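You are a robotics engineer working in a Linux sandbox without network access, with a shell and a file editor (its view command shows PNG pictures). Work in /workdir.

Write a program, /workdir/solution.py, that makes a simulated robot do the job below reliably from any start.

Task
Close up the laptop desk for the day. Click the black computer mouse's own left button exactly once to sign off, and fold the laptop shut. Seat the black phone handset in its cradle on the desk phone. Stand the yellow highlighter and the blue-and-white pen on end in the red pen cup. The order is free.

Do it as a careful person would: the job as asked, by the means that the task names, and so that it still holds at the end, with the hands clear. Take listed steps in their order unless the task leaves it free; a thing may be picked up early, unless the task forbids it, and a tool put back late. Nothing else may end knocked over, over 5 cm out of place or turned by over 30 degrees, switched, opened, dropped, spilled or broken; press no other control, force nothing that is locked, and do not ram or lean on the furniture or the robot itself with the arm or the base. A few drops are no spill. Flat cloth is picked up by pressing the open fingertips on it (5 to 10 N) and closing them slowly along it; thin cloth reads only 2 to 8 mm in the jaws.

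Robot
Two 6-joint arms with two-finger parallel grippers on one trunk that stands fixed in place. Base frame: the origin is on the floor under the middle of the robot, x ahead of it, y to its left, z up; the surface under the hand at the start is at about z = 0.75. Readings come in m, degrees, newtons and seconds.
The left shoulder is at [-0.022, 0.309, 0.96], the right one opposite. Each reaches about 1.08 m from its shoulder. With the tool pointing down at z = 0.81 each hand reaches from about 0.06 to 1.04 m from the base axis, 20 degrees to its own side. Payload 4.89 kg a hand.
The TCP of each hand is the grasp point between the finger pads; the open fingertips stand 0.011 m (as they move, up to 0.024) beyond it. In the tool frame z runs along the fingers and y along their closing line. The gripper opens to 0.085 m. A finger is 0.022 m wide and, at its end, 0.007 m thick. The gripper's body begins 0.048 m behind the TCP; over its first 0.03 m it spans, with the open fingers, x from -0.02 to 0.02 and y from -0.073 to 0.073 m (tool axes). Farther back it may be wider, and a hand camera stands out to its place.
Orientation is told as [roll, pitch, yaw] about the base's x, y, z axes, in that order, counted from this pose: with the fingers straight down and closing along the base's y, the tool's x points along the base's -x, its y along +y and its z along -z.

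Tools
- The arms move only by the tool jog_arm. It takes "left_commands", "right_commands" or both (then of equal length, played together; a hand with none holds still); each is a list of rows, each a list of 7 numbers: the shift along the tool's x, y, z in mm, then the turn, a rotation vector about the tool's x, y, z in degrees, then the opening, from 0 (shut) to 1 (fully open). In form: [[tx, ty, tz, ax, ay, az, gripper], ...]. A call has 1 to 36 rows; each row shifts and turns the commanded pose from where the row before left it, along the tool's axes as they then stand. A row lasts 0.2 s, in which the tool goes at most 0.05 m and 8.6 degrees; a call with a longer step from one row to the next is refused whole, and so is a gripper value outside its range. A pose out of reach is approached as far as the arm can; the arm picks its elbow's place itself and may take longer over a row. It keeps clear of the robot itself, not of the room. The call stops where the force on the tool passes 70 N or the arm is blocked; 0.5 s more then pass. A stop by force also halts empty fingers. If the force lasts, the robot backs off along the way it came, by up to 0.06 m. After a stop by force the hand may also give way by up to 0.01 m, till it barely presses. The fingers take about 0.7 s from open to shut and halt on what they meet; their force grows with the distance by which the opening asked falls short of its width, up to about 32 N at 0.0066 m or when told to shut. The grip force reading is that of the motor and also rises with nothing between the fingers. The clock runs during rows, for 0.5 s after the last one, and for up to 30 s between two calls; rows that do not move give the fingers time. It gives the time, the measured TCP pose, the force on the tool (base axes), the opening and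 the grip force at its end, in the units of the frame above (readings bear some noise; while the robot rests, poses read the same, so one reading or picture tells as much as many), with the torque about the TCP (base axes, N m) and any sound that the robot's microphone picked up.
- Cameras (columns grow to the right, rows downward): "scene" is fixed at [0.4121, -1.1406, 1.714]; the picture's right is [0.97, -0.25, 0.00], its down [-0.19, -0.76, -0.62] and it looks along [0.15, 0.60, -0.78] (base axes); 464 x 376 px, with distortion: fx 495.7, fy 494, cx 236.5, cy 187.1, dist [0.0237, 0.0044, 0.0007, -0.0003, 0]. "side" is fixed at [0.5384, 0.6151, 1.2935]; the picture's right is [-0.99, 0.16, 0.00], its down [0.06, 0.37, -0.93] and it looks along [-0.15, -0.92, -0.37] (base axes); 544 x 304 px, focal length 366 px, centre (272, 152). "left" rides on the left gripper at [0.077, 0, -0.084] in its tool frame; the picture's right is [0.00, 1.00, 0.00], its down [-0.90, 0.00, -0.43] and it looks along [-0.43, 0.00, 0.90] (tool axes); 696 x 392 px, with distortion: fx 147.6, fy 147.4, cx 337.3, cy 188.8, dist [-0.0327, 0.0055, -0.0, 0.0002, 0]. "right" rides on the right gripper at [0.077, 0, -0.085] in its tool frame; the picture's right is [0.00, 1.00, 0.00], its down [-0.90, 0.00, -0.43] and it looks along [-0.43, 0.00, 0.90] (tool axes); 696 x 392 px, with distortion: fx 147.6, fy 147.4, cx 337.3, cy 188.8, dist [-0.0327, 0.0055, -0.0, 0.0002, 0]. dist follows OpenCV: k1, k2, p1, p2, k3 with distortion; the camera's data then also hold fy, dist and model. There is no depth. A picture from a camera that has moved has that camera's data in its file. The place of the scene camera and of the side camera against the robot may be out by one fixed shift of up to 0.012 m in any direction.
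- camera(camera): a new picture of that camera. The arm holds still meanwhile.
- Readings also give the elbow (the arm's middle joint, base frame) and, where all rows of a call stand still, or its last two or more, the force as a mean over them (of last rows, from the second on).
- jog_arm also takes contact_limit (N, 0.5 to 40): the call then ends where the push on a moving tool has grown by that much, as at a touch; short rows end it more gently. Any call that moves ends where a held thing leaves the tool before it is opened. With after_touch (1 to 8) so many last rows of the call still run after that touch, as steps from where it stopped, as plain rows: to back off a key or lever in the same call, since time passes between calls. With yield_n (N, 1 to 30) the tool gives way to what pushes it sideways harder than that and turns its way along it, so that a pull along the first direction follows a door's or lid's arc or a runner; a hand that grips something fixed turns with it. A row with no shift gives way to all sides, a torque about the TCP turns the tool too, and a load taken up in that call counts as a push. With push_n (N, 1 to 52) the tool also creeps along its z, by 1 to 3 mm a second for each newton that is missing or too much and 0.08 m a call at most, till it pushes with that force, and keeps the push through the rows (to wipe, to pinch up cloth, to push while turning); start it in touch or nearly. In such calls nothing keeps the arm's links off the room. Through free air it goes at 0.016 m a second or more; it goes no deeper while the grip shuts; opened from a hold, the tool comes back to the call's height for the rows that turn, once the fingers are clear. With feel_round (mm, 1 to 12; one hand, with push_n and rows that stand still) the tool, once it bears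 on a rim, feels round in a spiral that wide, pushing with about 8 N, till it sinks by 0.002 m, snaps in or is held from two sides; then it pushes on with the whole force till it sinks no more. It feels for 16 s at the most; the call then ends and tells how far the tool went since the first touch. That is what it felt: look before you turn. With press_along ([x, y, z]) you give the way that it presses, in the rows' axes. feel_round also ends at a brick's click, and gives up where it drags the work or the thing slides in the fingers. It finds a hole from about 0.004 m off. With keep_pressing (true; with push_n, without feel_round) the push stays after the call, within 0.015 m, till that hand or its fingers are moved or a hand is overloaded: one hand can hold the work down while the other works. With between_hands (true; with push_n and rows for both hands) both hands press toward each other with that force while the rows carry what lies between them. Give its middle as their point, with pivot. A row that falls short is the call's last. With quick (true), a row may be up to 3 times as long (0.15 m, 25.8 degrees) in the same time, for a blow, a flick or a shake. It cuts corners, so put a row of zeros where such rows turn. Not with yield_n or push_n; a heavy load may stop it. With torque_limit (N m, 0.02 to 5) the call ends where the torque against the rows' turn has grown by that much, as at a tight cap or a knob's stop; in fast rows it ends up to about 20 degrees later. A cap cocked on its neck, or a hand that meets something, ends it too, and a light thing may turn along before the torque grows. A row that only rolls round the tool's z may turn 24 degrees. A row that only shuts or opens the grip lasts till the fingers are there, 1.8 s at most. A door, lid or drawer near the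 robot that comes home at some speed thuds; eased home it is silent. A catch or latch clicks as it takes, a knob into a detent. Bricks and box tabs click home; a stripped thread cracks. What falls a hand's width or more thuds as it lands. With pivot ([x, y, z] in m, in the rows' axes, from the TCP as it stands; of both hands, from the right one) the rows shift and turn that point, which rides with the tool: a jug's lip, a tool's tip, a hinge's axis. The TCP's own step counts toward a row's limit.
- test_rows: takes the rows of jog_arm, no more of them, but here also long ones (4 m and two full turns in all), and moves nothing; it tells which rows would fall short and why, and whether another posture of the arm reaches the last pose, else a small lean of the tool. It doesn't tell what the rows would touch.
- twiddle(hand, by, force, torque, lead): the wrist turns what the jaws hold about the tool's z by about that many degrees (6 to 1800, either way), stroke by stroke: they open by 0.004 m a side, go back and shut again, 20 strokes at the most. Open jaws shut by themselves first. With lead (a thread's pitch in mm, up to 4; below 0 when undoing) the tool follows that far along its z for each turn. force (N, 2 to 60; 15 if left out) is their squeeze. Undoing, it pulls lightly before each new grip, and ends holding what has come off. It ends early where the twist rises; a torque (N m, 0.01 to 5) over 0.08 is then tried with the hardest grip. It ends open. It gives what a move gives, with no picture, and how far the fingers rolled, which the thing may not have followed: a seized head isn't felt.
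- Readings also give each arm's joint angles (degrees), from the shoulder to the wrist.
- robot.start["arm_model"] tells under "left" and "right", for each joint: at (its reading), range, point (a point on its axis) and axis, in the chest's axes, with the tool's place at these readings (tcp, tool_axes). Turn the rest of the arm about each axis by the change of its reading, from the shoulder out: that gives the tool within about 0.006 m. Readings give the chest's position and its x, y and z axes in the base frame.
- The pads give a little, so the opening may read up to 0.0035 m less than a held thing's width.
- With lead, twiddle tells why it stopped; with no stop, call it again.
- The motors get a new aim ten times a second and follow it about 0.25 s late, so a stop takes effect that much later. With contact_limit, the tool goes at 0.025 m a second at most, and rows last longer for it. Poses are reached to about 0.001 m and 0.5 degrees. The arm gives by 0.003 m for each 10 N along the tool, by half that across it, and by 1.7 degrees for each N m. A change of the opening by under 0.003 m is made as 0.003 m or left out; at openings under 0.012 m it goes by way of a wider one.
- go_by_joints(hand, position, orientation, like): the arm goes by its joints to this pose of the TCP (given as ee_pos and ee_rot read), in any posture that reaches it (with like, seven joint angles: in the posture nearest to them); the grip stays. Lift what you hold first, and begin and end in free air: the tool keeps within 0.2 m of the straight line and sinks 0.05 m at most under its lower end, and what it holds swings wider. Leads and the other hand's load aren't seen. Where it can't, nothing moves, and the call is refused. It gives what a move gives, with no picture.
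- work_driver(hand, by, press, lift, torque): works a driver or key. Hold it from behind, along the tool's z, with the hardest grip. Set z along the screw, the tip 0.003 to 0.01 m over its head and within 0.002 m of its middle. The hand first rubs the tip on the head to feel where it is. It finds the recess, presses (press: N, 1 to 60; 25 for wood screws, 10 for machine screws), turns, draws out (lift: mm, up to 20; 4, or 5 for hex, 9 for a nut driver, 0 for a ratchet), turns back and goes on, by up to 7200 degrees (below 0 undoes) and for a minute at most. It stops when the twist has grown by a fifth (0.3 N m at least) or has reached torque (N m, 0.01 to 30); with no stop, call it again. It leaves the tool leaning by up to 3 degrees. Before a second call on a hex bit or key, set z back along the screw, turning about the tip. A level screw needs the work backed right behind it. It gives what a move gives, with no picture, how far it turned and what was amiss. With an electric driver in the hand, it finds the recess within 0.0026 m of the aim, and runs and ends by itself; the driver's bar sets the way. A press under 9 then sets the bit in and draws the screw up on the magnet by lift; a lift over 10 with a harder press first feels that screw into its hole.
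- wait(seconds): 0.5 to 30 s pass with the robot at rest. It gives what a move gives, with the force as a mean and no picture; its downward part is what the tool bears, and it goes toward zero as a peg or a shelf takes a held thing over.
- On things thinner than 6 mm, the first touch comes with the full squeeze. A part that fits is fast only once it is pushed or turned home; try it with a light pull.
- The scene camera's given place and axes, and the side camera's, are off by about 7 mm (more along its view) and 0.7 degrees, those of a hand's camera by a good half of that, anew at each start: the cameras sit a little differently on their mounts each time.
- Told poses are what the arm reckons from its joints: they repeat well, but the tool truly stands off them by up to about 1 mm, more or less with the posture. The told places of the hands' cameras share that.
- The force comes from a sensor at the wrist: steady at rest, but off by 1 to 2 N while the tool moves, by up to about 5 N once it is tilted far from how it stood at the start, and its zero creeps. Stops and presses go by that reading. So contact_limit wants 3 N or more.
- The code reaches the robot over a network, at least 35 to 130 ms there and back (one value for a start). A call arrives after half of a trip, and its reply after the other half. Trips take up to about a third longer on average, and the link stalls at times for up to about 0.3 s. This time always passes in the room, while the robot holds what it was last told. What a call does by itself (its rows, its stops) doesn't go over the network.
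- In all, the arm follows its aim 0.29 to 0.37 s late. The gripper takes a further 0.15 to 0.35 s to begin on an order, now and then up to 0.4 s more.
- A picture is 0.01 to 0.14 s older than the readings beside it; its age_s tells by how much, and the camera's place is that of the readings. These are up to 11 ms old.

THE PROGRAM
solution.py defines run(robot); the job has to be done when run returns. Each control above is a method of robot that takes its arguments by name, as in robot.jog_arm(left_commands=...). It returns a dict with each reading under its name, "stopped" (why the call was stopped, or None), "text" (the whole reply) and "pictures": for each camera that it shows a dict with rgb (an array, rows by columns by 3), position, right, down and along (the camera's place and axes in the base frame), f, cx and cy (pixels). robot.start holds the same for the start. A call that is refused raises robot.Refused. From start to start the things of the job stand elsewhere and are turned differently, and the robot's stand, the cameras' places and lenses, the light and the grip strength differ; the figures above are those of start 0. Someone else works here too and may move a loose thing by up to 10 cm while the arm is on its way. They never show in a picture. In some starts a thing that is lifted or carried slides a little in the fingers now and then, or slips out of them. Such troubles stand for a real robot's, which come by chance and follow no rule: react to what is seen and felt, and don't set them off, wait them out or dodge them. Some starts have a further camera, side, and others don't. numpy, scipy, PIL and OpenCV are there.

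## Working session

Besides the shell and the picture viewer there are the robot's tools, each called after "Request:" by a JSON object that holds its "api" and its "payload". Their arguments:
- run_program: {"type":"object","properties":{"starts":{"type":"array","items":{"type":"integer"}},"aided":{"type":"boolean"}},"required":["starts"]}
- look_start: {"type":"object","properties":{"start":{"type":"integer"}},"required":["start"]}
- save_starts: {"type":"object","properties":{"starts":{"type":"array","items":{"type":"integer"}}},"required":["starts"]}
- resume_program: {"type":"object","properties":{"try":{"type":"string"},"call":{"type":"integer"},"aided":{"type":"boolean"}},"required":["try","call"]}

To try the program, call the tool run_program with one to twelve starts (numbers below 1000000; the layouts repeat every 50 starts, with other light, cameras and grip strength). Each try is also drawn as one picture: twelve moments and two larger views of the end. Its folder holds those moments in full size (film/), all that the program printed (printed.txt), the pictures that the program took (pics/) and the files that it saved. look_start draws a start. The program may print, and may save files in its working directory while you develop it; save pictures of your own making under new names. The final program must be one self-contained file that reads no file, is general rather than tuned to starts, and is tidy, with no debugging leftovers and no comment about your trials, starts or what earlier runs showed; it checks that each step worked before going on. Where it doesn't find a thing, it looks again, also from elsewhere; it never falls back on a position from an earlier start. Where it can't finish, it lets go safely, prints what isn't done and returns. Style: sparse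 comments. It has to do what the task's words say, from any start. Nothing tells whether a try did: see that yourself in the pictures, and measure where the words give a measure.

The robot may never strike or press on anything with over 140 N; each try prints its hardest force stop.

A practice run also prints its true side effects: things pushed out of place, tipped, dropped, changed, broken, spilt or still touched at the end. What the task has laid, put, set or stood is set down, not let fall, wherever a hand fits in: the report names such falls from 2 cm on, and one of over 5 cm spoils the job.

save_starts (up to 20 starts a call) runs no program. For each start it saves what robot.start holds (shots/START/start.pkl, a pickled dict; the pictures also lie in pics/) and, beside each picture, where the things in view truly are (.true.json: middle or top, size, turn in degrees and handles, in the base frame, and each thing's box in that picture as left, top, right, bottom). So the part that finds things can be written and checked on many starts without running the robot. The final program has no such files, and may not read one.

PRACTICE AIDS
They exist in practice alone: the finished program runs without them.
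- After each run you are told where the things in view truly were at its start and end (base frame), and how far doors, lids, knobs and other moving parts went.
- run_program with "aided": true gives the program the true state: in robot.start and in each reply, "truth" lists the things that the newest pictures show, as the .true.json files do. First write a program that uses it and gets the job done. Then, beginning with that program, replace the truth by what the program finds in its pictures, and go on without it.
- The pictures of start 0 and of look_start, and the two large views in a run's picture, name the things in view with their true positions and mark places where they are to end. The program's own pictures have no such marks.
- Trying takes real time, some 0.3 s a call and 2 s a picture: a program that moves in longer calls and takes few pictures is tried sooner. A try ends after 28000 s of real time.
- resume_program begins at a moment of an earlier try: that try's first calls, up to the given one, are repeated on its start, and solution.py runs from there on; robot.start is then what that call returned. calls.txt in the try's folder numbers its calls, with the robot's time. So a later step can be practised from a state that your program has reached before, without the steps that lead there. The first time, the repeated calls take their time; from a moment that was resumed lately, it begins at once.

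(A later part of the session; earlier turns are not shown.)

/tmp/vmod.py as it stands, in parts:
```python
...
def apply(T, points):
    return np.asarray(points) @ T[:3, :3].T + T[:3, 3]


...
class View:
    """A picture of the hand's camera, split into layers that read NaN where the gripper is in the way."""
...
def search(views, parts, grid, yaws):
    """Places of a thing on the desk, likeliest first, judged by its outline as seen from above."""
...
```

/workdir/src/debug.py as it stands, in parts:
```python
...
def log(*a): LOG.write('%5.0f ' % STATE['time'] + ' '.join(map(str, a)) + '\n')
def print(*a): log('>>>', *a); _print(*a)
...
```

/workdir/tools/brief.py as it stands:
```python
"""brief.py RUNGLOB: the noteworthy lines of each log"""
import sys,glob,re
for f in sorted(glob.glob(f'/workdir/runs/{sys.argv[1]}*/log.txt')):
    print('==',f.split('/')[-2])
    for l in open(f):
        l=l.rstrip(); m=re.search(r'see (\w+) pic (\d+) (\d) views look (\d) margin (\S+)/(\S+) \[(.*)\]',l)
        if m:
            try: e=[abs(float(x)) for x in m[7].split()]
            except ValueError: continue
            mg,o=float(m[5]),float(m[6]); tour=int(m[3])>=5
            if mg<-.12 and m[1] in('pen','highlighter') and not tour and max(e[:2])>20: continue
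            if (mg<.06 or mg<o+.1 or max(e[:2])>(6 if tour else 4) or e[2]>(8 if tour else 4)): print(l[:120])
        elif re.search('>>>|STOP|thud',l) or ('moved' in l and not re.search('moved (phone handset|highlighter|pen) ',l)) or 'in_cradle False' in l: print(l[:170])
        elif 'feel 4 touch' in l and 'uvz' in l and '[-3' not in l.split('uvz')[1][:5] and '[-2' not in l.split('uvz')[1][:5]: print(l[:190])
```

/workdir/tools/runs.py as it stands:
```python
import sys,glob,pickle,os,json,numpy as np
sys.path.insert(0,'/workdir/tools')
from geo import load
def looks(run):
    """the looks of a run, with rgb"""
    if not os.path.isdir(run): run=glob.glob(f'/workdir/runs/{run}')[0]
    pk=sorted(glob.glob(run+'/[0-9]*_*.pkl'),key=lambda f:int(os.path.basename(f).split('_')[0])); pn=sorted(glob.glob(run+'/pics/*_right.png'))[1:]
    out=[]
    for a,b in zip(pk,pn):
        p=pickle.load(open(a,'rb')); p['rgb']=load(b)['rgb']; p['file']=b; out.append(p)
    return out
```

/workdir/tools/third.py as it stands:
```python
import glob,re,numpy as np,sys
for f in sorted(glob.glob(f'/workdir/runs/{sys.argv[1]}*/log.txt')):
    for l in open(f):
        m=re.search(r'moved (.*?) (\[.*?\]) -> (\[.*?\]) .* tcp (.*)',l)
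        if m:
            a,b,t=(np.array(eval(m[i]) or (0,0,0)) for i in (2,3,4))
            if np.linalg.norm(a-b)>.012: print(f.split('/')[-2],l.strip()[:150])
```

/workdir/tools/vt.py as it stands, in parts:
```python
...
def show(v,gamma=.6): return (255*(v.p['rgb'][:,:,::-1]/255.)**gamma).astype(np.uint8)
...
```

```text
truly, at the start (base frame, m): computer mouse left key middle [0.407, -0.578, 0.784], slid to -0.0 (shut 0.0, open 0.002); phone handset middle [0.535, -0.636, 0.825], turned -159.0 degrees; phone cradle top [0.839, -0.854, 0.762], turned -140.0 degrees; laptop lid middle [0.866, -0.56, 0.879], turned to 75.0 degrees (shut 0.0, open 125.0); highlighter middle [0.363, -0.369, 0.758], turned 178.0 degrees; pen cup middle [0.263, -0.066, 0.803], turned -90.0 degrees; pen middle [0.36, -0.06, 0.755], turned 180.0 degrees; task lamp head middle [0.712, -0.675, 1.356], turned to -0.0 degrees (shut -30.0, open 40.0); laser copier power key middle [0.556, -0.825, 0.988], slid to -0.0 (shut 0.0, open 0.003); computer mouse right key middle [0.418, -0.597, 0.784], slid to -0.0 (shut 0.0, open 0.002); keyboard alt key middle [0.486, -0.044, 0.767], slid to -0.0 (shut 0.0, open 0.003); keyboard ctrl key middle [0.476, -0.012, 0.767], slid to -0.0 (shut 0.0, open 0.003); keyboard z key middle [0.505, -0.037, 0.768], slid to -0.0 (shut 0.0, open 0.003); keyboard x key middle [0.511, -0.055, 0.768], slid to -0.0 (shut 0.0, open 0.003); keyboard shift key middle [0.497, -0.008, 0.768], slid to -0.0 (shut 0.0, open 0.003); keyboard c key middle [0.517, -0.073, 0.768], slid to -0.0 (shut 0.0, open 0.003)
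truly, at the end (base frame, m): computer mouse left key middle [0.407, -0.578, 0.784], slid to -0.0 (shut 0.0, open 0.002); phone handset middle [0.838, -0.856, 0.837], turned -141.0 degrees; phone cradle top [0.839, -0.854, 0.762], turned -140.0 degrees; laptop lid middle [0.785, -0.56, 0.775], turned to -0.0 degrees (shut 0.0, open 125.0); highlighter middle [0.258, -0.051, 0.799], turned 106.0 degrees; pen cup middle [0.263, -0.066, 0.803], turned -90.0 degrees; pen middle [0.239, -0.085, 0.824], turned -105.0 degrees; highlighter cap middle [0.26, -0.06, 0.77], turned 106.0 degrees; keyboard ctrl key middle [0.476, -0.012, 0.767], slid to -0.0 (shut 0.0, open 0.003); keyboard alt key middle [0.486, -0.044, 0.767], slid to -0.0 (shut 0.0, open 0.003); keyboard shift key middle [0.497, -0.008, 0.768], slid to -0.0 (shut 0.0, open 0.003); keyboard z key middle [0.505, -0.037, 0.768], slid to -0.0 (shut 0.0, open 0.003); keyboard x key middle [0.511, -0.055, 0.768], slid to -0.0 (shut 0.0, open 0.003); keyboard space key middle [0.51, -0.121, 0.767], slid to -0.0 (shut 0.0, open 0.003); keyboard c key middle [0.517, -0.073, 0.768], slid to -0.0 (shut 0.0, open 0.003); keyboard v key middle [0.522, -0.091, 0.768], slid to -0.0 (shut 0.0, open 0.003)
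truly, parts that move: computer mouse left key slides from 0 (shut) to 2 (open) mm: -0 at the start, -0 to -0 on the way, -0 at the end; laptop lid turns from 0 (shut) to 125 (open) degrees: 75 at the start, -0 to 75.1 on the way, -0 at the end; task lamp head turns from -30 (shut) to 40 (open) degrees: -0 at the start, -0 to -0 on the way, -0 at the end; laser copier power key slides from 0 (shut) to 3 (open) mm: -0 at the start, -0 to -0 on the way, -0 at the end; computer mouse right key slides from 0 (shut) to 2 (open) mm: -0 at the start, -0 to -0 on the way, -0 at the end; keyboard alt key slides from 0 (shut) to 3 (open) mm: -0 at the start, -0 to -0 on the way, -0 at the end; keyboard ctrl key slides from 0 (shut) to 3 (open) mm: -0 at the start, -0 to -0 on the way, -0 at the end; keyboard z key slides from 0 (shut) to 3 (open) mm: -0 at the start, -0 to -0 on the way, -0 at the end
Setback: the mouse has moved
All done.

start 1362: the program ran to its end; ended at 304 s after 177 calls; force stops 0; side effects: none; picture: runs/020_start1362/film.png
truly, at the start (base frame, m): computer mouse left key middle [0.457, -0.578, 0.784], slid to -0.0 (shut 0.0, open 0.002); phone handset middle [0.577, -0.748, 0.825], turned -171.0 degrees; phone cradle top [0.889, -0.854, 0.762], turned -140.0 degrees; laptop lid middle [0.916, -0.56, 0.879], turned to 75.0 degrees (shut 0.0, open 125.0); highlighter middle [0.413, -0.369, 0.758], turned 178.0 degrees; pen cup middle [0.408, -0.223, 0.803], turned 4.0 degrees; pen middle [0.41, -0.06, 0.755], turned 180.0 degrees; task lamp head middle [0.762, -0.675, 1.356], turned to -0.0 degrees (shut -30.0, open 40.0); laser copier power key middle [0.606, -0.825, 0.988], slid to -0.0 (shut 0.0, open 0.003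); keyboard alt key middle [0.536, -0.044, 0.767], slid to -0.0 (shut 0.0, open 0.003); keyboard ctrl key middle [0.526, -0.012, 0.767], slid to -0.0 (shut 0.0, open 0.003); keyboard z key middle [0.555, -0.037, 0.768], slid to -0.0 (shut 0.0, open 0.003); keyboard x key middle [0.561, -0.055, 0.768], slid to -0.0 (shut 0.0, open 0.003); keyboard shift key middle [0.547, -0.008, 0.768], slid to -0.0 (shut 0.0, open 0.003); keyboard c key middle [0.567, -0.073, 0.768], slid to -0.0 (shut 0.0, open 0.003); keyboard v key middle [0.572, -0.091, 0.768], slid to -0.0 (shut 0.0, open 0.003)
truly, at the end (base frame, m): computer mouse left key middle [0.457, -0.578, 0.784], slid to -0.0 (shut 0.0, open 0.002); phone handset middle [0.888, -0.857, 0.837], turned -140.0 degrees; phone cradle top [0.889, -0.854, 0.762], turned -140.0 degrees; laptop lid middle [0.835, -0.56, 0.775], turned to -0.0 degrees (shut 0.0, open 125.0); highlighter middle [0.414, -0.206, 0.799], turned 75.0 degrees; pen cup middle [0.408, -0.223, 0.803], turned 3.0 degrees; pen middle [0.431, -0.244, 0.824], turned 55.0 degrees; highlighter cap middle [0.412, -0.213, 0.77], turned 75.0 degrees; keyboard right alt key middle [0.583, -0.198, 0.767], slid to -0.0 (shut 0.0, open 0.003); keyboard right ctrl key middle [0.593, -0.23, 0.767], slid to -0.0 (shut 0.0, open 0.003); keyboard space key middle [0.56, -0.121, 0.767], slid to -0.0 (shut 0.0, open 0.003); keyboard left key middle [0.604, -0.267, 0.767], slid to -0.0 (shut 0.0, open 0.003); keyboard point key middle [0.6, -0.182, 0.768], slid to -0.0 (shut 0.0, open 0.003); keyboard comma key middle [0.594, -0.164, 0.768], slid to -0.0 (shut 0.0, open 0.003); keyboard slash key middle [0.605, -0.2, 0.768], slid to -0.0 (shut 0.0, open 0.003); keyboard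 down key middle [0.61, -0.285, 0.767], slid to -0.0 (shut 0.0, open 0.003)
truly, parts that move: computer mouse left key slides from 0 (shut) to 2 (open) mm: -0 at the start, -0 to -0 on the way, -0 at the end; laptop lid turns from 0 (shut) to 125 (open) degrees: 75 at the start, -0 to 75 on the way, -0 at the end; task lamp head turns from -30 (shut) to 40 (open) degrees: -0 at the start, -0 to -0 on the way, -0 at the end; laser copier power key slides from 0 (shut) to 3 (open) mm: -0 at the start, -0 to -0 on the way, -0 at the end; keyboard alt key slides from 0 (shut) to 3 (open) mm: -0 at the start, -0 to -0 on the way, -0 at the end; keyboard ctrl key slides from 0 (shut) to 3 (open) mm: -0 at the start, -0 to -0 on the way, -0 at the end; keyboard z key slides from 0 (shut) to 3 (open) mm: -0 at the start, -0 to -0 on the way, -0 at the end; keyboard x key slides from 0 (shut) to 3 (open) mm: -0 at the start, -0 to -0 on the way, -0 at the end
All done.

start 1415: the program ran to its end; ended at 365 s after 211 calls; force stops 0; side effects: none; picture: runs/020_start1415/film.png
truly, at the start (base frame, m): computer mouse left key middle [0.407, -0.528, 0.784], slid to -0.0 (shut 0.0, open 0.002); phone handset middle [0.573, -0.478, 0.825], turned 41.0 degrees; phone cradle top [0.839, -0.804, 0.762], turned -140.0 degrees; laptop lid middle [0.866, -0.51, 0.879], turned to 75.0 degrees (shut 0.0, open 125.0); highlighter middle [0.363, -0.319, 0.758], turned 178.0 degrees; pen cup middle [0.335, -0.187, 0.803], turned 49.0 degrees; pen middle [0.36, -0.01, 0.755], turned 180.0 degrees; laser copier power key middle [0.556, -0.775, 0.988], slid to -0.0 (shut 0.0, open 0.003); task lamp head middle [0.712, -0.625, 1.356], turned to -0.0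 degrees (shut -30.0, open 40.0); keyboard space key middle [0.51, -0.071, 0.767], slid to -0.0 (shut 0.0, open 0.003); keyboard alt key middle [0.486, 0.006, 0.767], slid to -0.0 (shut 0.0, open 0.003); keyboard c key middle [0.517, -0.023, 0.768], slid to -0.0 (shut 0.0, open 0.003); keyboard v key middle [0.522, -0.041, 0.768], slid to -0.0 (shut 0.0, open 0.003); keyboard x key middle [0.511, -0.005, 0.768], slid to -0.0 (shut 0.0, open 0.003); keyboard b key middle [0.528, -0.059, 0.768], slid to -0.0 (shut 0.0, open 0.003); keyboard ctrl key middle [0.476, 0.038, 0.767], slid to -0.0 (shut 0.0, open 0.003)
truly, at the end (base frame, m): computer mouse left key middle [0.407, -0.528, 0.784], slid to -0.0 (shut 0.0, open 0.002); phone handset middle [0.837, -0.805, 0.837], turned 40.0 degrees; phone cradle top [0.839, -0.804, 0.762], turned -140.0 degrees; laptop lid middle [0.785, -0.51, 0.775], turned to -0.0 degrees (shut 0.0, open 125.0); highlighter middle [0.345, -0.2, 0.799], turned -45.0 degrees; pen cup middle [0.335, -0.187, 0.803], turned 49.0 degrees; pen middle [0.33, -0.157, 0.824], turned 107.0 degrees; highlighter cap middle [0.339, -0.194, 0.77], turned -45.0 degrees; keyboard right alt key middle [0.533, -0.148, 0.767], slid to -0.0 (shut 0.0, open 0.003); keyboard right ctrl key middle [0.543, -0.18, 0.767], slid to -0.0 (shut 0.0, open 0.003); keyboard left key middle [0.554, -0.217, 0.767], slid to -0.0 (shut 0.0, open 0.003); keyboard down key middle [0.56, -0.235, 0.767], slid to -0.0 (shut 0.0, open 0.003); keyboard space key middle [0.51, -0.071, 0.767], slid to -0.0 (shut 0.0, open 0.003); keyboard right key middle [0.565, -0.253, 0.767], slid to -0.0 (shut 0.0, open 0.003); keyboard slash key middle [0.555, -0.15, 0.768], slid to -0.0 (shut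 0.0, open 0.003); keyboard right shift key middle [0.563, -0.176, 0.768], slid to -0.0 (shut 0.0, open 0.003)
truly, parts that move: computer mouse left key slides from 0 (shut) to 2 (open) mm: -0 at the start, -0 to -0 on the way, -0 at the end; laptop lid turns from 0 (shut) to 125 (open) degrees: 75 at the start, -0 to 75.2 on the way, -0 at the end; laser copier power key slides from 0 (shut) to 3 (open) mm: -0 at the start, -0 to -0 on the way, -0 at the end; task lamp head turns from -30 (shut) to 40 (open) degrees: -0 at the start, -0 to -0 on the way, -0 at the end; keyboard space key slides from 0 (shut) to 3 (open) mm: -0 at the start, -0 to -0 on the way, -0 at the end; keyboard alt key slides from 0 (shut) to 3 (open) mm: -0 at the start, -0 to -0 on the way, -0 at the end; keyboard c key slides from 0 (shut) to 3 (open) mm: -0 at the start, -0 to -0 on the way, -0 at the end; keyboard v key slides from 0 (shut) to 3 (open) mm: -0 at the start, -0 to -0 on the way, -0 at the end
Setback: it slipped out of the fingers
All done.

start 1466: the program ran to its end; ended at 310 s after 179 calls; force stops 0; side effects: none; picture: runs/020_start1466/film.png
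truly, at the start (base frame, m): computer mouse left key middle [0.407, -0.527, 0.784], slid to -0.0 (shut 0.0, open 0.002); phone handset middle [0.62, -0.69, 0.825], turned 92.0 degrees; phone cradle top [0.839, -0.803, 0.762], turned -140.0 degrees; laptop lid middle [0.866, -0.51, 0.879], turned to 75.0 degrees (shut 0.0, open 125.0); highlighter middle [0.364, -0.319, 0.758], turned 178.0 degrees; pen cup middle [0.291, -0.217, 0.803], turned 149.0 degrees; pen middle [0.36, -0.01, 0.755], turned -180.0 degrees; laser copier power key middle [0.556, -0.775, 0.988], slid to -0.0 (shut 0.0, open 0.003); computer mouse right key middle [0.418, -0.547, 0.784], slid to -0.0 (shut 0.0, open 0.002); computer mouse middle [0.39, -0.55, 0.771], turned -60.0 degrees; mouse mat middle [0.385, -0.51, 0.751], turned -80.0 degrees; laser copier scan key middle [0.388, -0.909, 0.988], slid to -0.0 (shut 0.0, open 0.003); task lamp head middle [0.713, -0.625, 1.356], turned to -0.0 degrees (shut -30.0, open 40.0); keyboard alt key middle [0.486, 0.007, 0.767], slid to -0.0 (shut 0.0, open 0.003); keyboard ctrl key middle [0.476, 0.038, 0.767], slid to -0.0 (shut 0.0, open 0.003); keyboard z key middle [0.505, 0.013, 0.768], slid to -0.0 (shut 0.0, open 0.003)
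truly, at the end (base frame, m): computer mouse left key middle [0.407, -0.527, 0.784], slid to -0.0 (shut 0.0, open 0.002); phone handset middle [0.837, -0.805, 0.837], turned -140.0 degrees; phone cradle top [0.839, -0.803, 0.762], turned -140.0 degrees; laptop lid middle [0.785, -0.51, 0.775], turned to -0.0 degrees (shut 0.0, open 125.0); highlighter middle [0.288, -0.234, 0.799], turned -90.0 degrees; pen cup middle [0.29, -0.217, 0.803], turned 149.0 degrees; pen middle [0.274, -0.192, 0.824], turned -143.0 degrees; highlighter cap middle [0.288, -0.225, 0.77], turned -90.0 degrees; mouse mat middle [0.385, -0.51, 0.751], turned -80.0 degrees; keyboard right alt key middle [0.533, -0.148, 0.767], slid to -0.0 (shut 0.0, open 0.003); keyboard right ctrl key middle [0.543, -0.18, 0.767], slid to -0.0 (shut 0.0, open 0.003); keyboard left key middle [0.554, -0.216, 0.767], slid to -0.0 (shut 0.0, open 0.003); keyboard down key middle [0.56, -0.235, 0.767], slid to -0.0 (shut 0.0, open 0.003); keyboard space key middle [0.51, -0.071, 0.767], slid to -0.0 (shut 0.0, open 0.003); keyboard right key middle [0.565, -0.253, 0.767], slid to -0.0 (shut 0.0, open 0.003); keyboard slash key middle [0.555, -0.15, 0.768], slid to -0.0 (shut 0.0, open 0.003)
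truly, parts that move: computer mouse left key slides from 0 (shut) to 2 (open) mm: -0 at the start, -0 to -0 on the way, -0 at the end; laptop lid turns from 0 (shut) to 125 (open) degrees: 75 at the start, -0 to 75 on the way, -0 at the end; laser copier power key slides from 0 (shut) to 3 (open) mm: -0 at the start, -0 to -0 on the way, -0 at the end; computer mouse right key slides from 0 (shut) to 2 (open) mm: -0 at the start, -0 to -0 on the way, -0 at the end; laser copier scan key slides from 0 (shut) to 3 (open) mm: -0 at the start, -0 to -0 on the way, -0 at the end; task lamp head turns from -30 (shut) to 40 (open) degrees: -0 at the start, -0 to -0 on the way, -0 at the end; keyboard alt key slides from 0 (shut) to 3 (open) mm: -0 at the start, -0 to -0 on the way, -0 at the end; keyboard ctrl key slides from 0 (shut) to 3 (open) mm: -0 at the start, -0 to -0 on the way, -0 at the end
All done.

start 1518: the program ran to its end; ended at 454 s after 267 calls; force stops 0; side effects: none; picture: runs/020_start1518/film.png
truly, at the start (base frame, m): computer mouse left key middle [0.407, -0.578, 0.784], slid to -0.0 (shut 0.0, open 0.002); phone handset middle [0.581, -0.626, 0.825], turned 76.0 degrees; phone cradle top [0.839, -0.854, 0.762], turned -140.0 degrees; laptop lid middle [0.866, -0.56, 0.879], turned to 75.0 degrees (shut 0.0, open 125.0); highlighter middle [0.363, -0.369, 0.758], turned 178.0 degrees; pen cup middle [0.375, -0.212, 0.803], turned -109.0 degrees; pen middle [0.36, -0.06, 0.755], turned 180.0 degrees; laser copier scan key middle [0.388, -0.959, 0.988], slid to -0.0 (shut 0.0, open 0.003); laser copier copy key middle [0.353, -0.987, 0.988], slid to -0.0 (shut 0.0, open 0.003); laser copier power key middle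 [0.556, -0.825, 0.988], slid to -0.0 (shut 0.0, open 0.003); wad of bills middle [0.572, -1.029, 1.052], turned -149.0 degrees; copier toner door middle [0.457, -0.918, 0.848], turned to 0.0 degrees (shut 0.0, open 90.0); desk stapler arm middle [0.368, -0.84, 0.791], turned to -0.0 degrees (shut 0.0, open 8.0); laser copier lid middle [0.567, -1.055, 1.014], turned to -0.0 degrees (shut 0.0, open 75.0); keyboard ctrl key middle [0.476, -0.012, 0.767], slid to -0.0 (shut 0.0, open 0.003); keyboard shift key middle [0.497, -0.008, 0.768], slid to -0.0 (shut 0.0, open 0.003)
truly, at the end (base frame, m): computer mouse left key middle [0.407, -0.578, 0.784], slid to -0.0 (shut 0.0, open 0.002); phone handset middle [0.838, -0.857, 0.837], turned 40.0 degrees; phone cradle top [0.839, -0.854, 0.762], turned -140.0 degrees; laptop lid middle [0.785, -0.56, 0.775], turned to -0.0 degrees (shut 0.0, open 125.0); highlighter middle [0.385, -0.233, 0.799], turned -48.0 degrees; pen cup middle [0.379, -0.225, 0.803], turned -111.0 degrees; pen middle [0.368, -0.197, 0.824], turned -36.0 degrees; highlighter cap middle [0.385, -0.233, 0.768], turned -48.0 degrees; keyboard right alt key middle [0.533, -0.198, 0.767], slid to -0.0 (shut 0.0, open 0.003); keyboard right ctrl key middle [0.543, -0.23, 0.767], slid to -0.0 (shut 0.0, open 0.003); keyboard space key middle [0.51, -0.121, 0.767], slid to -0.0 (shut 0.0, open 0.003); keyboard left key middle [0.554, -0.267, 0.767], slid to -0.0 (shut 0.0, open 0.003); keyboard point key middle [0.55, -0.182, 0.768], slid to -0.0 (shut 0.0, open 0.003); keyboard down key middle [0.56, -0.285, 0.767], slid to -0.0 (shut 0.0, open 0.003); keyboard slash key middle [0.555, -0.2, 0.768], slid to -0.0 (shut 0.0, open 0.003); keyboard comma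 key middle [0.544, -0.164, 0.768], slid to -0.0 (shut 0.0, open 0.003)
truly, parts that move: computer mouse left key slides from 0 (shut) to 2 (open) mm: -0 at the start, -0 to -0 on the way, -0 at the end; laptop lid turns from 0 (shut) to 125 (open) degrees: 75 at the start, -0 to 75 on the way, -0 at the end; laser copier scan key slides from 0 (shut) to 3 (open) mm: -0 at the start, -0 to -0 on the way, -0 at the end; laser copier copy key slides from 0 (shut) to 3 (open) mm: -0 at the start, -0 to -0 on the way, -0 at the end; laser copier power key slides from 0 (shut) to 3 (open) mm: -0 at the start, -0 to -0 on the way, -0 at the end; copier toner door turns from 0 (shut) to 90 (open) degrees: 0 at the start, 0 to 0 on the way, 0 at the end; desk stapler arm turns from 0 (shut) to 8 (open) degrees: -0 at the start, -0 to -0 on the way, -0 at the end; laser copier lid turns from 0 (shut) to 75 (open) degrees: -0 at the start, -0 to -0 on the way, -0 at the end
Setback: the mouse has moved
Setback: the fingers missed the pen
Setback: the pen does not stand in the cup
All done.

start 1569: the program ran to its end; ended at 342 s after 193 calls; force stops 0; side effects: none; picture: runs/020_start1569/film.png
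truly, at the start (base frame, m): computer mouse left key middle [0.407, -0.577, 0.784], slid to -0.0 (shut 0.0, open 0.002); phone handset middle [0.602, -0.603, 0.825], turned 164.0 degrees; phone cradle top [0.839, -0.853, 0.762], turned -140.0 degrees; laptop lid middle [0.866, -0.56, 0.879], turned to 75.0 degrees (shut 0.0, open 125.0); highlighter middle [0.364, -0.369, 0.758], turned 178.0 degrees; pen cup middle [0.317, -0.268, 0.803], turned 149.0 degrees; pen middle [0.36, -0.06, 0.755], turned -180.0 degrees; keyboard alt key middle [0.486, -0.043, 0.767], slid to -0.0 (shut 0.0, open 0.003); keyboard ctrl key middle [0.476, -0.012, 0.767], slid to -0.0 (shut 0.0, open 0.003); keyboard z key middle [0.505, -0.037, 0.768], slid to -0.0 (shut 0.0, open 0.003); keyboard shift key middle [0.497, -0.007, 0.768], slid to -0.0 (shut 0.0, open 0.003); keyboard a key middle [0.523, -0.023, 0.769], slid to -0.0 (shut 0.0, open 0.003); keyboard x key middle [0.511, -0.055, 0.768], slid to -0.0 (shut 0.0, open 0.003); keyboard caps key middle [0.515, 0.002, 0.769], slid to -0.0 (shut 0.0, open 0.003); keyboard s key middle [0.528, -0.041, 0.769], slid to -0.0 (shut 0.0, open 0.003); keyboard c key middle [0.517, -0.073, 0.768], slid to -0.0 (shut 0.0, open 0.003)
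truly, at the end (base frame, m): computer mouse left key middle [0.407, -0.578, 0.784], slid to -0.0 (shut 0.0, open 0.002); phone handset middle [0.836, -0.853, 0.837], turned -140.0 degrees; phone cradle top [0.839, -0.853, 0.762], turned -140.0 degrees; laptop lid middle [0.785, -0.56, 0.775], turned to -0.0 degrees (shut 0.0, open 125.0); highlighter middle [0.31, -0.284, 0.799], turned -106.0 degrees; pen cup middle [0.316, -0.269, 0.803], turned 148.0 degrees; pen middle [0.299, -0.243, 0.824], turned -149.0 degrees; highlighter cap middle [0.313, -0.276, 0.77], turned -106.0 degrees; keyboard right ctrl key middle [0.543, -0.23, 0.767], slid to -0.0 (shut 0.0, open 0.003); keyboard right alt key middle [0.533, -0.198, 0.767], slid to -0.0 (shut 0.0, open 0.003); keyboard left key middle [0.554, -0.266, 0.767], slid to -0.0 (shut 0.0, open 0.003); mouse mat middle [0.385, -0.56, 0.751], turned -80.0 degrees; keyboard down key middle [0.56, -0.285, 0.767], slid to -0.0 (shut 0.0, open 0.003); keyboard right key middle [0.565, -0.303, 0.767], slid to -0.0 (shut 0.0, open 0.003); keyboard space key middle [0.51, -0.121, 0.767], slid to -0.0 (shut 0.0, open 0.003); keyboard slash key middle [0.555, -0.2, 0.768], slid to -0.0 (shut 0.0, open 0.003)
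truly, parts that move: computer mouse left key slides from 0 (shut) to 2 (open) mm: -0 at the start, -0 to -0 on the way, -0 at the end; laptop lid turns from 0 (shut) to 125 (open) degrees: 75 at the start, -0 to 75 on the way, -0 at the end; keyboard alt key slides from 0 (shut) to 3 (open) mm: -0 at the start, -0 to -0 on the way, -0 at the end; keyboard ctrl key slides from 0 (shut) to 3 (open) mm: -0 at the start, -0 to -0 on the way, -0 at the end; keyboard z key slides from 0 (shut) to 3 (open) mm: -0 at the start, -0 to -0 on the way, -0 at the end; keyboard shift key slides from 0 (shut) to 3 (open) mm: -0 at the start, -0 to -0 on the way, -0 at the end; keyboard a key slides from 0 (shut) to 3 (open) mm: -0 at the start, -0 to -0 on the way, -0 at the end; keyboard x key slides from 0 (shut) to 3 (open) mm: -0 at the start, -0 to -0 on the way, -0 at the end
Setback: the mouse has moved
All done.
```

```bash
cd /workdir && python3 tools/brief.py 020 | grep -v "see highlighter.*margin -0.[12]" | cut -c1-170; python3 tools/third.py 020;  grep -h HEARD runs/020_*/log.txt | cut -c7- | sort | uniq -c
```

```text
== 020_start1002
   50  see phone pic 8 1 views look 0 margin 0.04/-0.07 [-0.1 -1.5  0.7]
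   82    feel 4 touch [0.8203, -0.7587, 0.967] [1.2, 1.2, 1.4] 0.0461 in hand [27.5  0.1 91.6] tilt 6 | uvz [-41.6   4.9  35. ] yaw 1.0 q 63.7
   87    feel 4 touch [0.8449, -0.7912, 0.9663] [0.6, 1.2, 1.5] 0.0461 in hand [27.5  0.1 92.2] tilt 6 | uvz [ 2.6  3.1 34. ] yaw 1.0 q 56.5
   90    feel 4 touch [0.8474, -0.7945, 0.9664] [0.8, 1.3, 0.8] 0.0461 in hand [27.5  0.5 91.2] tilt 6 | uvz [ 6.2  2.7 35. ] yaw 1.0 q 55.0
   95    feel 4 touch [0.8423, -0.7901, 0.9628] [0.7, 1.2, 0.9] 0.0461 in hand [27.4 -0.2 91.6] tilt 6 | uvz [-1.5  1.3 31. ] yaw 1.0 q 56.6
   99    feel 4 touch [0.8474, -0.7896, 0.9664] [0.1, 1.2, 1.2] 0.0461 in hand [28.1  0.4 91.9] tilt 6 | uvz [ 1.6  6.5 34. ] yaw 1.0 q 55.6
  104    feel 4 touch [0.8416, -0.7943, 0.9665] [2.3, 1.9, 0.5] 0.0461 in hand [27.4  0.3 91.2] tilt 6 | uvz [ 2.7  1.7 35. ] yaw 1.0 q 56.2
  109    feel 4 touch [0.8497, -0.7973, 0.9664] [0.1, 1.1, 0.9] 0.0461 in hand [27.8  0.3 91. ] tilt 6 | uvz [10.2  5.7 35. ] yaw 1.0 q 54.1
  113    feel 4 touch [0.8396, -0.7863, 0.967] [-0.2, 0.9, 0.5] 0.0461 in hand [27.7  0.5 91.7] tilt 6 | uvz [-4.6  5.3 35. ] yaw 1.0 q 57.6
  117    feel 4 touch [0.8508, -0.7919, 0.9666] [0.6, 0.9, 1.2] 0.0461 in hand [27.6 -0.  91.3] tilt 6 | uvz [ 7.1  9.7 35. ] yaw 1.0 q 54.3
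  329 >>> All done.
== 020_start1053
   29  see phone pic 7 7 views look 0 margin 0.27/-0.30 [ 6.5 -5.2  0.8]
  306 >>> All done.
== 020_start1105
   95    feel 4 touch [0.847, -0.792, 0.9346] [0.4, 0.8, 0.2] 0.0459 in hand [21.   0.6 60.4] tilt 7 | uvz [-1.4  7.7 34. ] yaw 0.0 q 57.7
  100    feel 4 touch [0.85, -0.7958, 0.9349] [-0.4, 1.4, 1.6] 0.0459 in hand [20.8  0.4 60.8] tilt 7 | uvz [ 3.6  7.4 34. ] yaw 0.0 q 56.4
  218  see cup pic 29 1 views look 0 margin 0.48/-0.50 [ 3.4 -5.2 -0.5]
  336 >>> All done.
== 020_start1156
   29  see handset pic 7 7 views look 1 margin 0.01/-0.03 [ 103.3 -256.3   37.6]
   67  see handset pic 12 4 views look 2 margin -0.14/-0.20 [ 164.5 -161.9   -4.2]
   95  see handset pic 19 7 views look 1 margin -0.02/-0.04 [ 101.2 -257.9   36.8]
  118  see handset pic 23 4 views look 2 margin -0.15/-0.20 [ 148.4 -161.5   -5. ]
  160    feel 4 touch [0.8488, -0.8434, 0.9253] [-0.7, 0.6, -1.1] 0.0461 in hand [18.5  0.4 52.4] tilt 6 | uvz [ 0.7  8.6 33. ] yaw 0.0 q 51.8
  164    feel 4 touch [0.8514, -0.8457, 0.9267] [-0.7, 0.5, -0.3] 0.0461 in hand [18.3 -0.6 51.9] tilt 6 | uvz [ 4.3  8.2 35. ] yaw 0.0 q 50.7
  198  see mouse pic 32 3 views look 0 margin 0.15/0.12 [-195.5   16.3   74.6]
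  245 >>> Setback: the mouse has moved
  443 >>> All done.
== 020_start1207
   29  see mouse pic 7 7 views look 0 margin 0.16/0.02 [ -1.6 -12.9  18.4]
   80   STOP stopped in row 3 (right hand): the held thing left the tool; the commanded pose  [0.5006, -0.7286, 0.9405]
   80 >>> Setback: it slipped out of the fingers
  352 >>> All done.
== 020_start1260
   96    feel 4 touch [0.8456, -0.8431, 0.9041] [0.8, 0.0, 1.2] 0.0461 in hand [19.8 -0.4 62.5] tilt 6 | uvz [-0.4  4.2  2. ] yaw 1.0 q 52.7
  280 >>> Setback: the fingers missed the pen
  365 >>> Setback: the pen does not stand in the cup
  400   STOP stopped in row 3 (right hand): the held thing left the tool; the commanded pose  [0.3734, -0.2052, 0.8367]
  400 >>> Setback: it slipped out of the fingers
  483 >>> All done.
== 020_start1311
  119  see mouse pic 17 3 views look 0 margin 0.11/0.03 [-1.1  0.8 -1.8]
  128 >>> Setback: the mouse has moved
  224  see cup pic 33 1 views look 0 margin 0.47/-0.50 [-1.3  4.2  0.3]
  281  see cup pic 42 1 views look 0 margin 0.39/-0.50 [-4.2 -0.4 -0.5]
  329 >>> All done.
== 020_start1362
  304 >>> All done.
== 020_start1415
  280   STOP stopped in row 16 (right hand): the held thing left the tool; the commanded pose [0.2953, -0.0669, 0.9817]
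  280   HEARD thud
  280 >>> Setback: it slipped out of the fingers
  299  see pen pic 43 1 views look 0 margin 0.33/-0.08 [  -0.9   -0.8 -179.3]
  302  see pen pic 44 1 views look 0 margin 0.32/-0.04 [  -0.5   -1.3 -179.2]
  311  see cup pic 47 1 views look 0 margin -0.50/-9.00 [-1.6 -0.9  0.1]
  365 >>> All done.
== 020_start1466
   28  see handset pic 7 7 views look 0 margin 0.01/-9.00 [-2.2  2.3  8.9]
   98    feel 4 touch [0.8467, -0.7927, 0.9073] [0.5, 0.7, -0.9] 0.0459 in hand [21.4  0.  65.3] tilt 6 | uvz [-0.5  5.6  2. ] yaw 1.0 q 58.4
  310 >>> All done.
== 020_start1518
  130 >>> Setback: the mouse has moved
  299 >>> Setback: the fingers missed the pen
  375 >>> Setback: the pen does not stand in the cup
  385  see pen pic 58 1 views look 0 margin 0.11/-0.49 [ -48.9  -50.9 -140.6]
  388  see pen pic 59 1 views look 0 margin 0.32/-0.17 [  0.4   1.5 179.3]
  391  see pen pic 60 1 views look 0 margin 0.32/-0.56 [  0.4   1.2 179.4]
  454 >>> All done.
== 020_start1569
  133 >>> Setback: the mouse has moved
  342 >>> All done.
020_start1260 272   moved pen [0.36, -0.06, 0.755] -> [0.289, -0.111, 0.755] -180.0 179.0 90 tcp [0.359, -0.0078, 0.7832]
020_start1260 330   moved highlighter [0.256, -0.289, 0.799] -> [0.27, -0.291, 0.799] -137.0 -130.0 175 tcp [0.2879, -0.2664, 0.9787]
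020_start1260 352   moved pen [0.259, -0.243, 0.819] -> [0.321, -0.199, 0.755] -109.0 84.0 90 tcp [0.2952, -0.2763, 0.9443]
020_start1518 291   moved pen [0.36, -0.06, 0.755] -> [0.282, -0.117, 0.755] 180.0 179.0 90 tcp [0.3595, -0.0072, 0.7828]
020_start1518 387   moved pen [0.366, -0.174, 0.82] -> [0.41, -0.172, 0.755] -162.0 -109.0 90 tcp [0.4683, -0.2048, 0.8873]
     12   HEARD click
      1   HEARD thud
```

```bash
cd /workdir && awk '$1>=262 && $1<=412' runs/020_start1260/log.txt | grep -v "see highlighter" | cut -c1-165; echo; awk '$1>=290 && $1<=392' runs/020_start1518/log.txt | grep -v "see highlighter\|see cup" | cut -c1-165
```

```text
  264  see cup pic 38 1 views look 0 margin 0.47/-0.57 [-1.3  2.1  0.5]
  267  see cup pic 39 1 views look 0 margin 0.46/-0.05 [-0.8  3.5 -0.4]
  272   moved pen [0.36, -0.06, 0.755] -> [0.289, -0.111, 0.755] -180.0 179.0 90 tcp [0.359, -0.0078, 0.7832]
  272    feel 5 free [0.359, -0.0078, 0.7832] [1.5, 0.8, 0.1] 0.0336 
  277    feel 3 touch [0.3594, -0.0064, 0.7746] [1.1, 0.8, 1.0] 0.0336 
  280 >>> Setback: the fingers missed the pen
  287  see cup pic 41 1 views look 0 margin 0.47/-0.75 [-2.1  0.4 -0.2]
  288  in_cup pen False pic 42 90
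  295  see pen pic 43 1 views look 0 margin 0.33/-0.11 [-1.1  0.7  0.3]
  298  see pen pic 44 1 views look 0 margin 0.32/-0.13 [-0.5  1.4  0.3]
  299  see cup pic 45 1 views look 0 margin 0.48/-0.50 [-1.8  1.  -0.3]
  306  see cup pic 46 1 views look 0 margin 0.47/-0.64 [-1.4  1.2  0.1]
  308  see cup pic 47 1 views look 0 margin 0.47/-0.03 [-1.4  2.1 -0.5]
  313    feel 5 free [0.2882, -0.0573, 0.7829] [1.4, 0.6, 0.2] 0.0333 
  317    feel 3 touch [0.2882, -0.058, 0.7749] [1.5, 0.8, 1.1] 0.0333 
  321  picked pen width 0.0104 axis tilt 50 [-0.2  0.2  0.2]
  327  see cup pic 49 1 views look 0 margin 0.40/-0.50 [-2.3 -0.1 -0.1]
  330   moved highlighter [0.256, -0.289, 0.799] -> [0.27, -0.291, 0.799] -137.0 -130.0 175 tcp [0.2879, -0.2664, 0.9787]
  330   moved pen cup [0.27, -0.279, 0.803] -> [0.27, -0.283, 0.803] -94.0 -93.0 0 tcp [0.2879, -0.2664, 0.9787]
  330    feel 3 touch [0.2879, -0.2664, 0.9787] [-0.2, -1.9, 0.7] 0.0099 in hand [13.7  0.3 61.9] tilt 17
  331   moved highlighter [0.27, -0.291, 0.799] -> [0.268, -0.293, 0.799] -130.0 -130.0 179 tcp [0.2865, -0.2665, 1.0076]
  334  see cup pic 50 1 views look 0 margin 0.32/-0.50 [-1.5 -1.7 -0.4]
  338  see cup pic 51 1 views look 0 margin 0.40/-0.50 [-1.4  0.2  0.1]
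  345   moved highlighter [0.268, -0.294, 0.799] -> [0.273, -0.302, 0.799] -130.0 -136.0 180 tcp [0.2841, -0.2684, 0.8981]
  345   moved pen cup [0.27, -0.283, 0.803] -> [0.277, -0.292, 0.803] -93.0 -99.0 0 tcp [0.2841, -0.2684, 0.8981]
  345    feel 3 free [0.2841, -0.2684, 0.8981] [-0.2, -1.3, 0.9] 0.0091 in hand [13.4 -0.  61.4] tilt 18
  349   moved highlighter [0.273, -0.302, 0.799] -> [0.275, -0.304, 0.799] -136.0 -139.0 180 tcp [0.2839, -0.267, 0.8808]
  349   moved pen cup [0.277, -0.292, 0.803] -> [0.279, -0.295, 0.803] -99.0 -102.0 0 tcp [0.2839, -0.267, 0.8808]
  349    feel 3 free [0.2839, -0.267, 0.8808] [0.0, -1.5, 0.9] 0.0091 in hand [13.7  0.8 62.1] tilt 18
  350   moved pen [0.256, -0.245, 0.828] -> [0.259, -0.243, 0.819] -106.0 -109.0 16 tcp [0.2839, -0.267, 0.8808]
  352   moved pen [0.259, -0.243, 0.819] -> [0.321, -0.199, 0.755] -109.0 84.0 90 tcp [0.2952, -0.2763, 0.9443]
  364  see cup pic 52 1 views look 0 margin 0.47/-0.76 [-1.7  0.8 -0.4]
  365  in_cup pen False pic 53 90
  365 >>> Setback: the pen does not stand in the cup
  368  see cup pic 54 1 views look 0 margin 0.46/-0.78 [-1.5  0.5  0.4]
  369  in_cup pen False pic 55 90
  376  see pen pic 56 1 views look 0 margin 0.31/-0.16 [-0.6  0.3 -1.1]
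  379  see pen pic 57 1 views look 0 margin 0.30/-0.13 [-0.4  0.1 -0.8]
  380  see cup pic 58 1 views look 0 margin 0.47/-0.50 [-0.2  0.8 -0. ]
  386  see cup pic 59 1 views look 0 margin 0.47/-0.74 [-1.1 -0.7  0. ]
  388  see cup pic 60 1 views look 0 margin 0.47/-0.75 [-0.7 -0.3  0. ]
  393    feel 5 free [0.3732, -0.2053, 0.7824] [0.2, -0.2, 0.7] 0.0336 
  396    feel 3 touch [0.3737, -0.2053, 0.7749] [0.7, -0.3, 0.9] 0.0336 
  400   STOP stopped in row 3 (right hand): the held thing left the tool; the commanded pose  [0.3734, -0.2052, 0.8367]
  400 >>> Setback: it slipped out of the fingers
  410  see cup pic 62 1 views look 0 margin 0.47/-0.75 [-1.5  0.3  0.4]
  411  in_cup pen False pic 63 90

  291   moved pen [0.36, -0.06, 0.755] -> [0.282, -0.117, 0.755] 180.0 179.0 90 tcp [0.3595, -0.0072, 0.7828]
  291    feel 5 free [0.3595, -0.0072, 0.7828] [-0.6, 0.1, 2.0] 0.0341 
  296    feel 3 touch [0.359, -0.0082, 0.7749] [-0.9, 0.5, 2.5] 0.0341 
  299 >>> Setback: the fingers missed the pen
  311  in_cup pen False pic 46 90
  317  see pen pic 47 1 views look 0 margin 0.33/-0.10 [-1.   0.9  0.6]
  320  see pen pic 48 1 views look 0 margin 0.33/-0.13 [-0.3  1.7 -0.1]
  336    feel 5 free [0.2814, -0.0678, 0.7842] [-0.9, 0.1, 2.1] 0.0335 
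  339    feel 3 touch [0.2814, -0.0689, 0.7759] [-0.5, 0.8, 2.2] 0.0335 
  343  picked pen width 0.0105 axis tilt 60 [ 0.  -0.1 -0.2]
  357   moved highlighter [0.381, -0.22, 0.799] -> [0.384, -0.229, 0.799] -46.0 -47.0 180 tcp [0.3726, -0.2049, 0.8935]
  357   moved pen cup [0.375, -0.213, 0.803] -> [0.378, -0.222, 0.803] -109.0 -110.0 0 tcp [0.3726, -0.2049, 0.8935]
  357    feel 3 free [0.3726, -0.2049, 0.8935] [0.1, -0.3, -0.8] 0.0105 in hand [21.9 -0.4 54. ] tilt 11
  361   moved highlighter [0.384, -0.229, 0.799] -> [0.384, -0.233, 0.799] -47.0 -48.0 180 tcp [0.3727, -0.2048, 0.8761]
  361   moved pen cup [0.378, -0.222, 0.803] -> [0.379, -0.225, 0.803] -110.0 -110.0 0 tcp [0.3727, -0.2048, 0.8761]
  361    feel 3 free [0.3727, -0.2048, 0.8761] [-0.3, -0.2, -1.1] 0.0105 in hand [21.6 -0.3 53.8] tilt 11
  363   moved pen [0.365, -0.175, 0.827] -> [0.366, -0.174, 0.82] -165.0 -162.0 10 tcp [0.3729, -0.2047, 0.875]
  375  in_cup pen False pic 55 10
  375 >>> Setback: the pen does not stand in the cup
  378  in_cup pen False pic 57 10
  385  see pen pic 58 1 views look 0 margin 0.11/-0.49 [ -48.9  -50.9 -140.6]
  387   moved pen [0.366, -0.174, 0.82] -> [0.41, -0.172, 0.755] -162.0 -109.0 90 tcp [0.4683, -0.2048, 0.8873]
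  388  see pen pic 59 1 views look 0 margin 0.32/-0.17 [  0.4   1.5 179.3]
  391  see pen pic 60 1 views look 0 margin 0.32/-0.56 [  0.4   1.2 179.4]
```

```bash
cd /workdir && cat > tools/inhand.py <<'E'
import glob,re,sys
for f in sorted(sum((glob.glob(f'/workdir/runs/{a}*/log.txt') for a in sys.argv[1:]),[])):
    out=[]; cur=None
    for l in open(f):
        m=re.search(r'picked (\w+) width \S+ axis tilt (\d+)',l)
        if m: cur=[m[1][:2]+m[2],None,None]; out.append(cur)
        m=re.search(r'in hand \[(.*?)\] tilt (\d+)',l)
        if m and cur:
            v=[round(float(x)) for x in m[1].split()]; s='%d,%d t%s'%(v[0],v[2],m[2]); cur[1]=cur[1] or s; cur[2]=s
        if 'slipped' in l: out.append(['SLIP','',''])
    print(f.split('/')[-2][-9:].rjust(9),' | '.join('%s %s'%(a,b)+('' if not b or abs(int(b.split(',')[1].split()[0])-int(c.split(',')[1].split()[0]))<2 else '>'+c) for a,b,c in out))
E
python3 tools/inhand.py 015 016 017 020
```

```text
15_start0 SLIP 
5_start36 SLIP 
15_start4 
15_start8 
16_start0 ha20 16,52 t6 | SLIP  | hi30 6,41 t166 | pe50 27,54 t6
_start120 ha20 18,51 t6 | hi30 7,41 t166 | pe70 35,37 t6
_start172 ha20 18,50 t6 | hi90 17,16 t90 | hi90 16,19 t93 | hi90 15,16 t90 | hi90 16,16 t90 | hi90 16,16 t90 | hi90 16,17 t90 | pe50 27,51 t6 | SLIP  | hi75 -13,12 t90 | hi75 -13,12 t90 | hi75 -14,11 t90 | hi75 -14,12 t90 | hi75 -12,12 t90
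_start226 ha20 17,53 t6 | hi30 7,42 t168 | pe50 None | SLIP  | pe60 32,45 t6
_start281 SLIP  | ha20 19,56 t6 | hi30 6,41 t168 | pe60 30,43 t5
_start333 ha20 17,52 t6>19,57 t6 | hi30 6,39 t166 | pe50 26,52 t6
_start388 ha20 16,53 t6 | hi30 6,38 t166 | pe50 26,50 t6
6_start67 ha20 16,52 t6 | hi30 7,40 t166 | pe50 26,51 t5
_start120 ha20 18,50 t6 | hi30 7,40 t166>7,42 t166 | pe50 29,51 t6
_start172 ha20 17,52 t6 | SLIP  | hi40 11,34 t166 | pe50 25,51 t6
_start451 ha20 18,52 t6 | hi30 6,42 t166 | pe50 27,52 t6
_start509 ha20 18,52 t6 | hi30 7,40 t166 | pe50 25,51 t6
_start563 ha20 18,52 t6>18,55 t6 | hi30 6,41 t166 | pe50 None | SLIP  | pe70 33,37 t6
_start614 ha20 18,57 t6>19,60 t6 | hi30 4,43 t170 | pe50 None | SLIP  | pe50 28,52 t6
_start677 ha20 18,52 t6 | hi30 5,41 t166 | pe50 27,52 t6
_start735 ha20 18,51 t6 | hi30 8,41 t166 | pe50 26,52 t6
start1002 ha20 28,92 t6 | hi30 6,42 t168 | pe60 30,44 t6
start1053 ha20 17,56 t6 | hi30 4,42 t170 | pe50 26,51 t6
start1105 ha20 21,60 t6 | hi30 7,42 t166>7,44 t167 | pe50 24,51 t6
start1156 ha20 18,52 t6 | hi30 7,41 t166 | pe50 26,52 t6
start1207 SLIP  | ha20 16,53 t6>17,55 t6 | hi30 7,41 t166 | pe70 34,38 t5
start1260 ha20 18,57 t6>20,62 t6 | hi30 6,38 t166 | pe50 14,62 t17 | SLIP  | pe50 25,53 t6
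start1311 ha20 16,52 t6 | hi30 6,40 t166 | pe50 28,51 t6
start1362 ha20 16,52 t6>18,56 t6 | hi30 5,41 t169 | pe50 27,52 t5
start1415 ha20 16,56 t6 | hi30 6,39 t166 | pe50 None | SLIP  | pe70 34,38 t5
start1466 ha20 20,60 t6>22,65 t6 | hi30 6,39 t166 | pe50 27,51 t5
start1518 ha20 20,61 t6 | hi30 4,40 t170 | pe60 22,54 t11 | pe70 34,37 t5
start1569 ha20 19,50 t6 | hi30 7,40 t166 | pe50 25,50 t6
```

```bash
cd /workdir && cat > exp/heldpen.py <<'E'
import sys; sys.path[:0]=['/workdir/tools']
from vt import *
tiles=[]
for run,i in [('020_start1260',49),('020_start1260',51),('020_start1518',53),('020_start1311',None),('020_start1002',None),('020_start1207',None)]:
    L=looks(run)
    if i is None: i=[k for k,p in enumerate(L) if p['width']<.012 and p['width']>.005][-1]+1
    p=L[i-1]; v=View(p,p['pose'],p['width'],p['mount']); v.p=p; print(run,i,p['tag'],p['width'],apply(np.linalg.inv(p['pose']),p['truth']['pen']['centre'])*1000)
    im=show(v,.7)[70:290,267:407]; tiles.append(cv2.resize(im,None,fx=1.7,fy=1.7,interpolation=cv2.INTER_CUBIC))
cv2.imwrite('v/a.png',np.hstack(tiles))
E
python3 exp/heldpen.py
```

```text
020_start1260 49 glimpse 0.0104 [19.  -0.4 58.4]
020_start1260 51 glimpse 0.0099 [14.   0.6 61.9]
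020_start1518 53 glimpse 0.0105 [21.9 -0.4 54. ]
020_start1311 45 glimpse 0.0103 [28.4  0.1 51.7]
020_start1002 41 glimpse 0.0101 [30.1 -0.3 43.9]
020_start1207 47 glimpse 0.0104 [34.   0.7 36.9]
```

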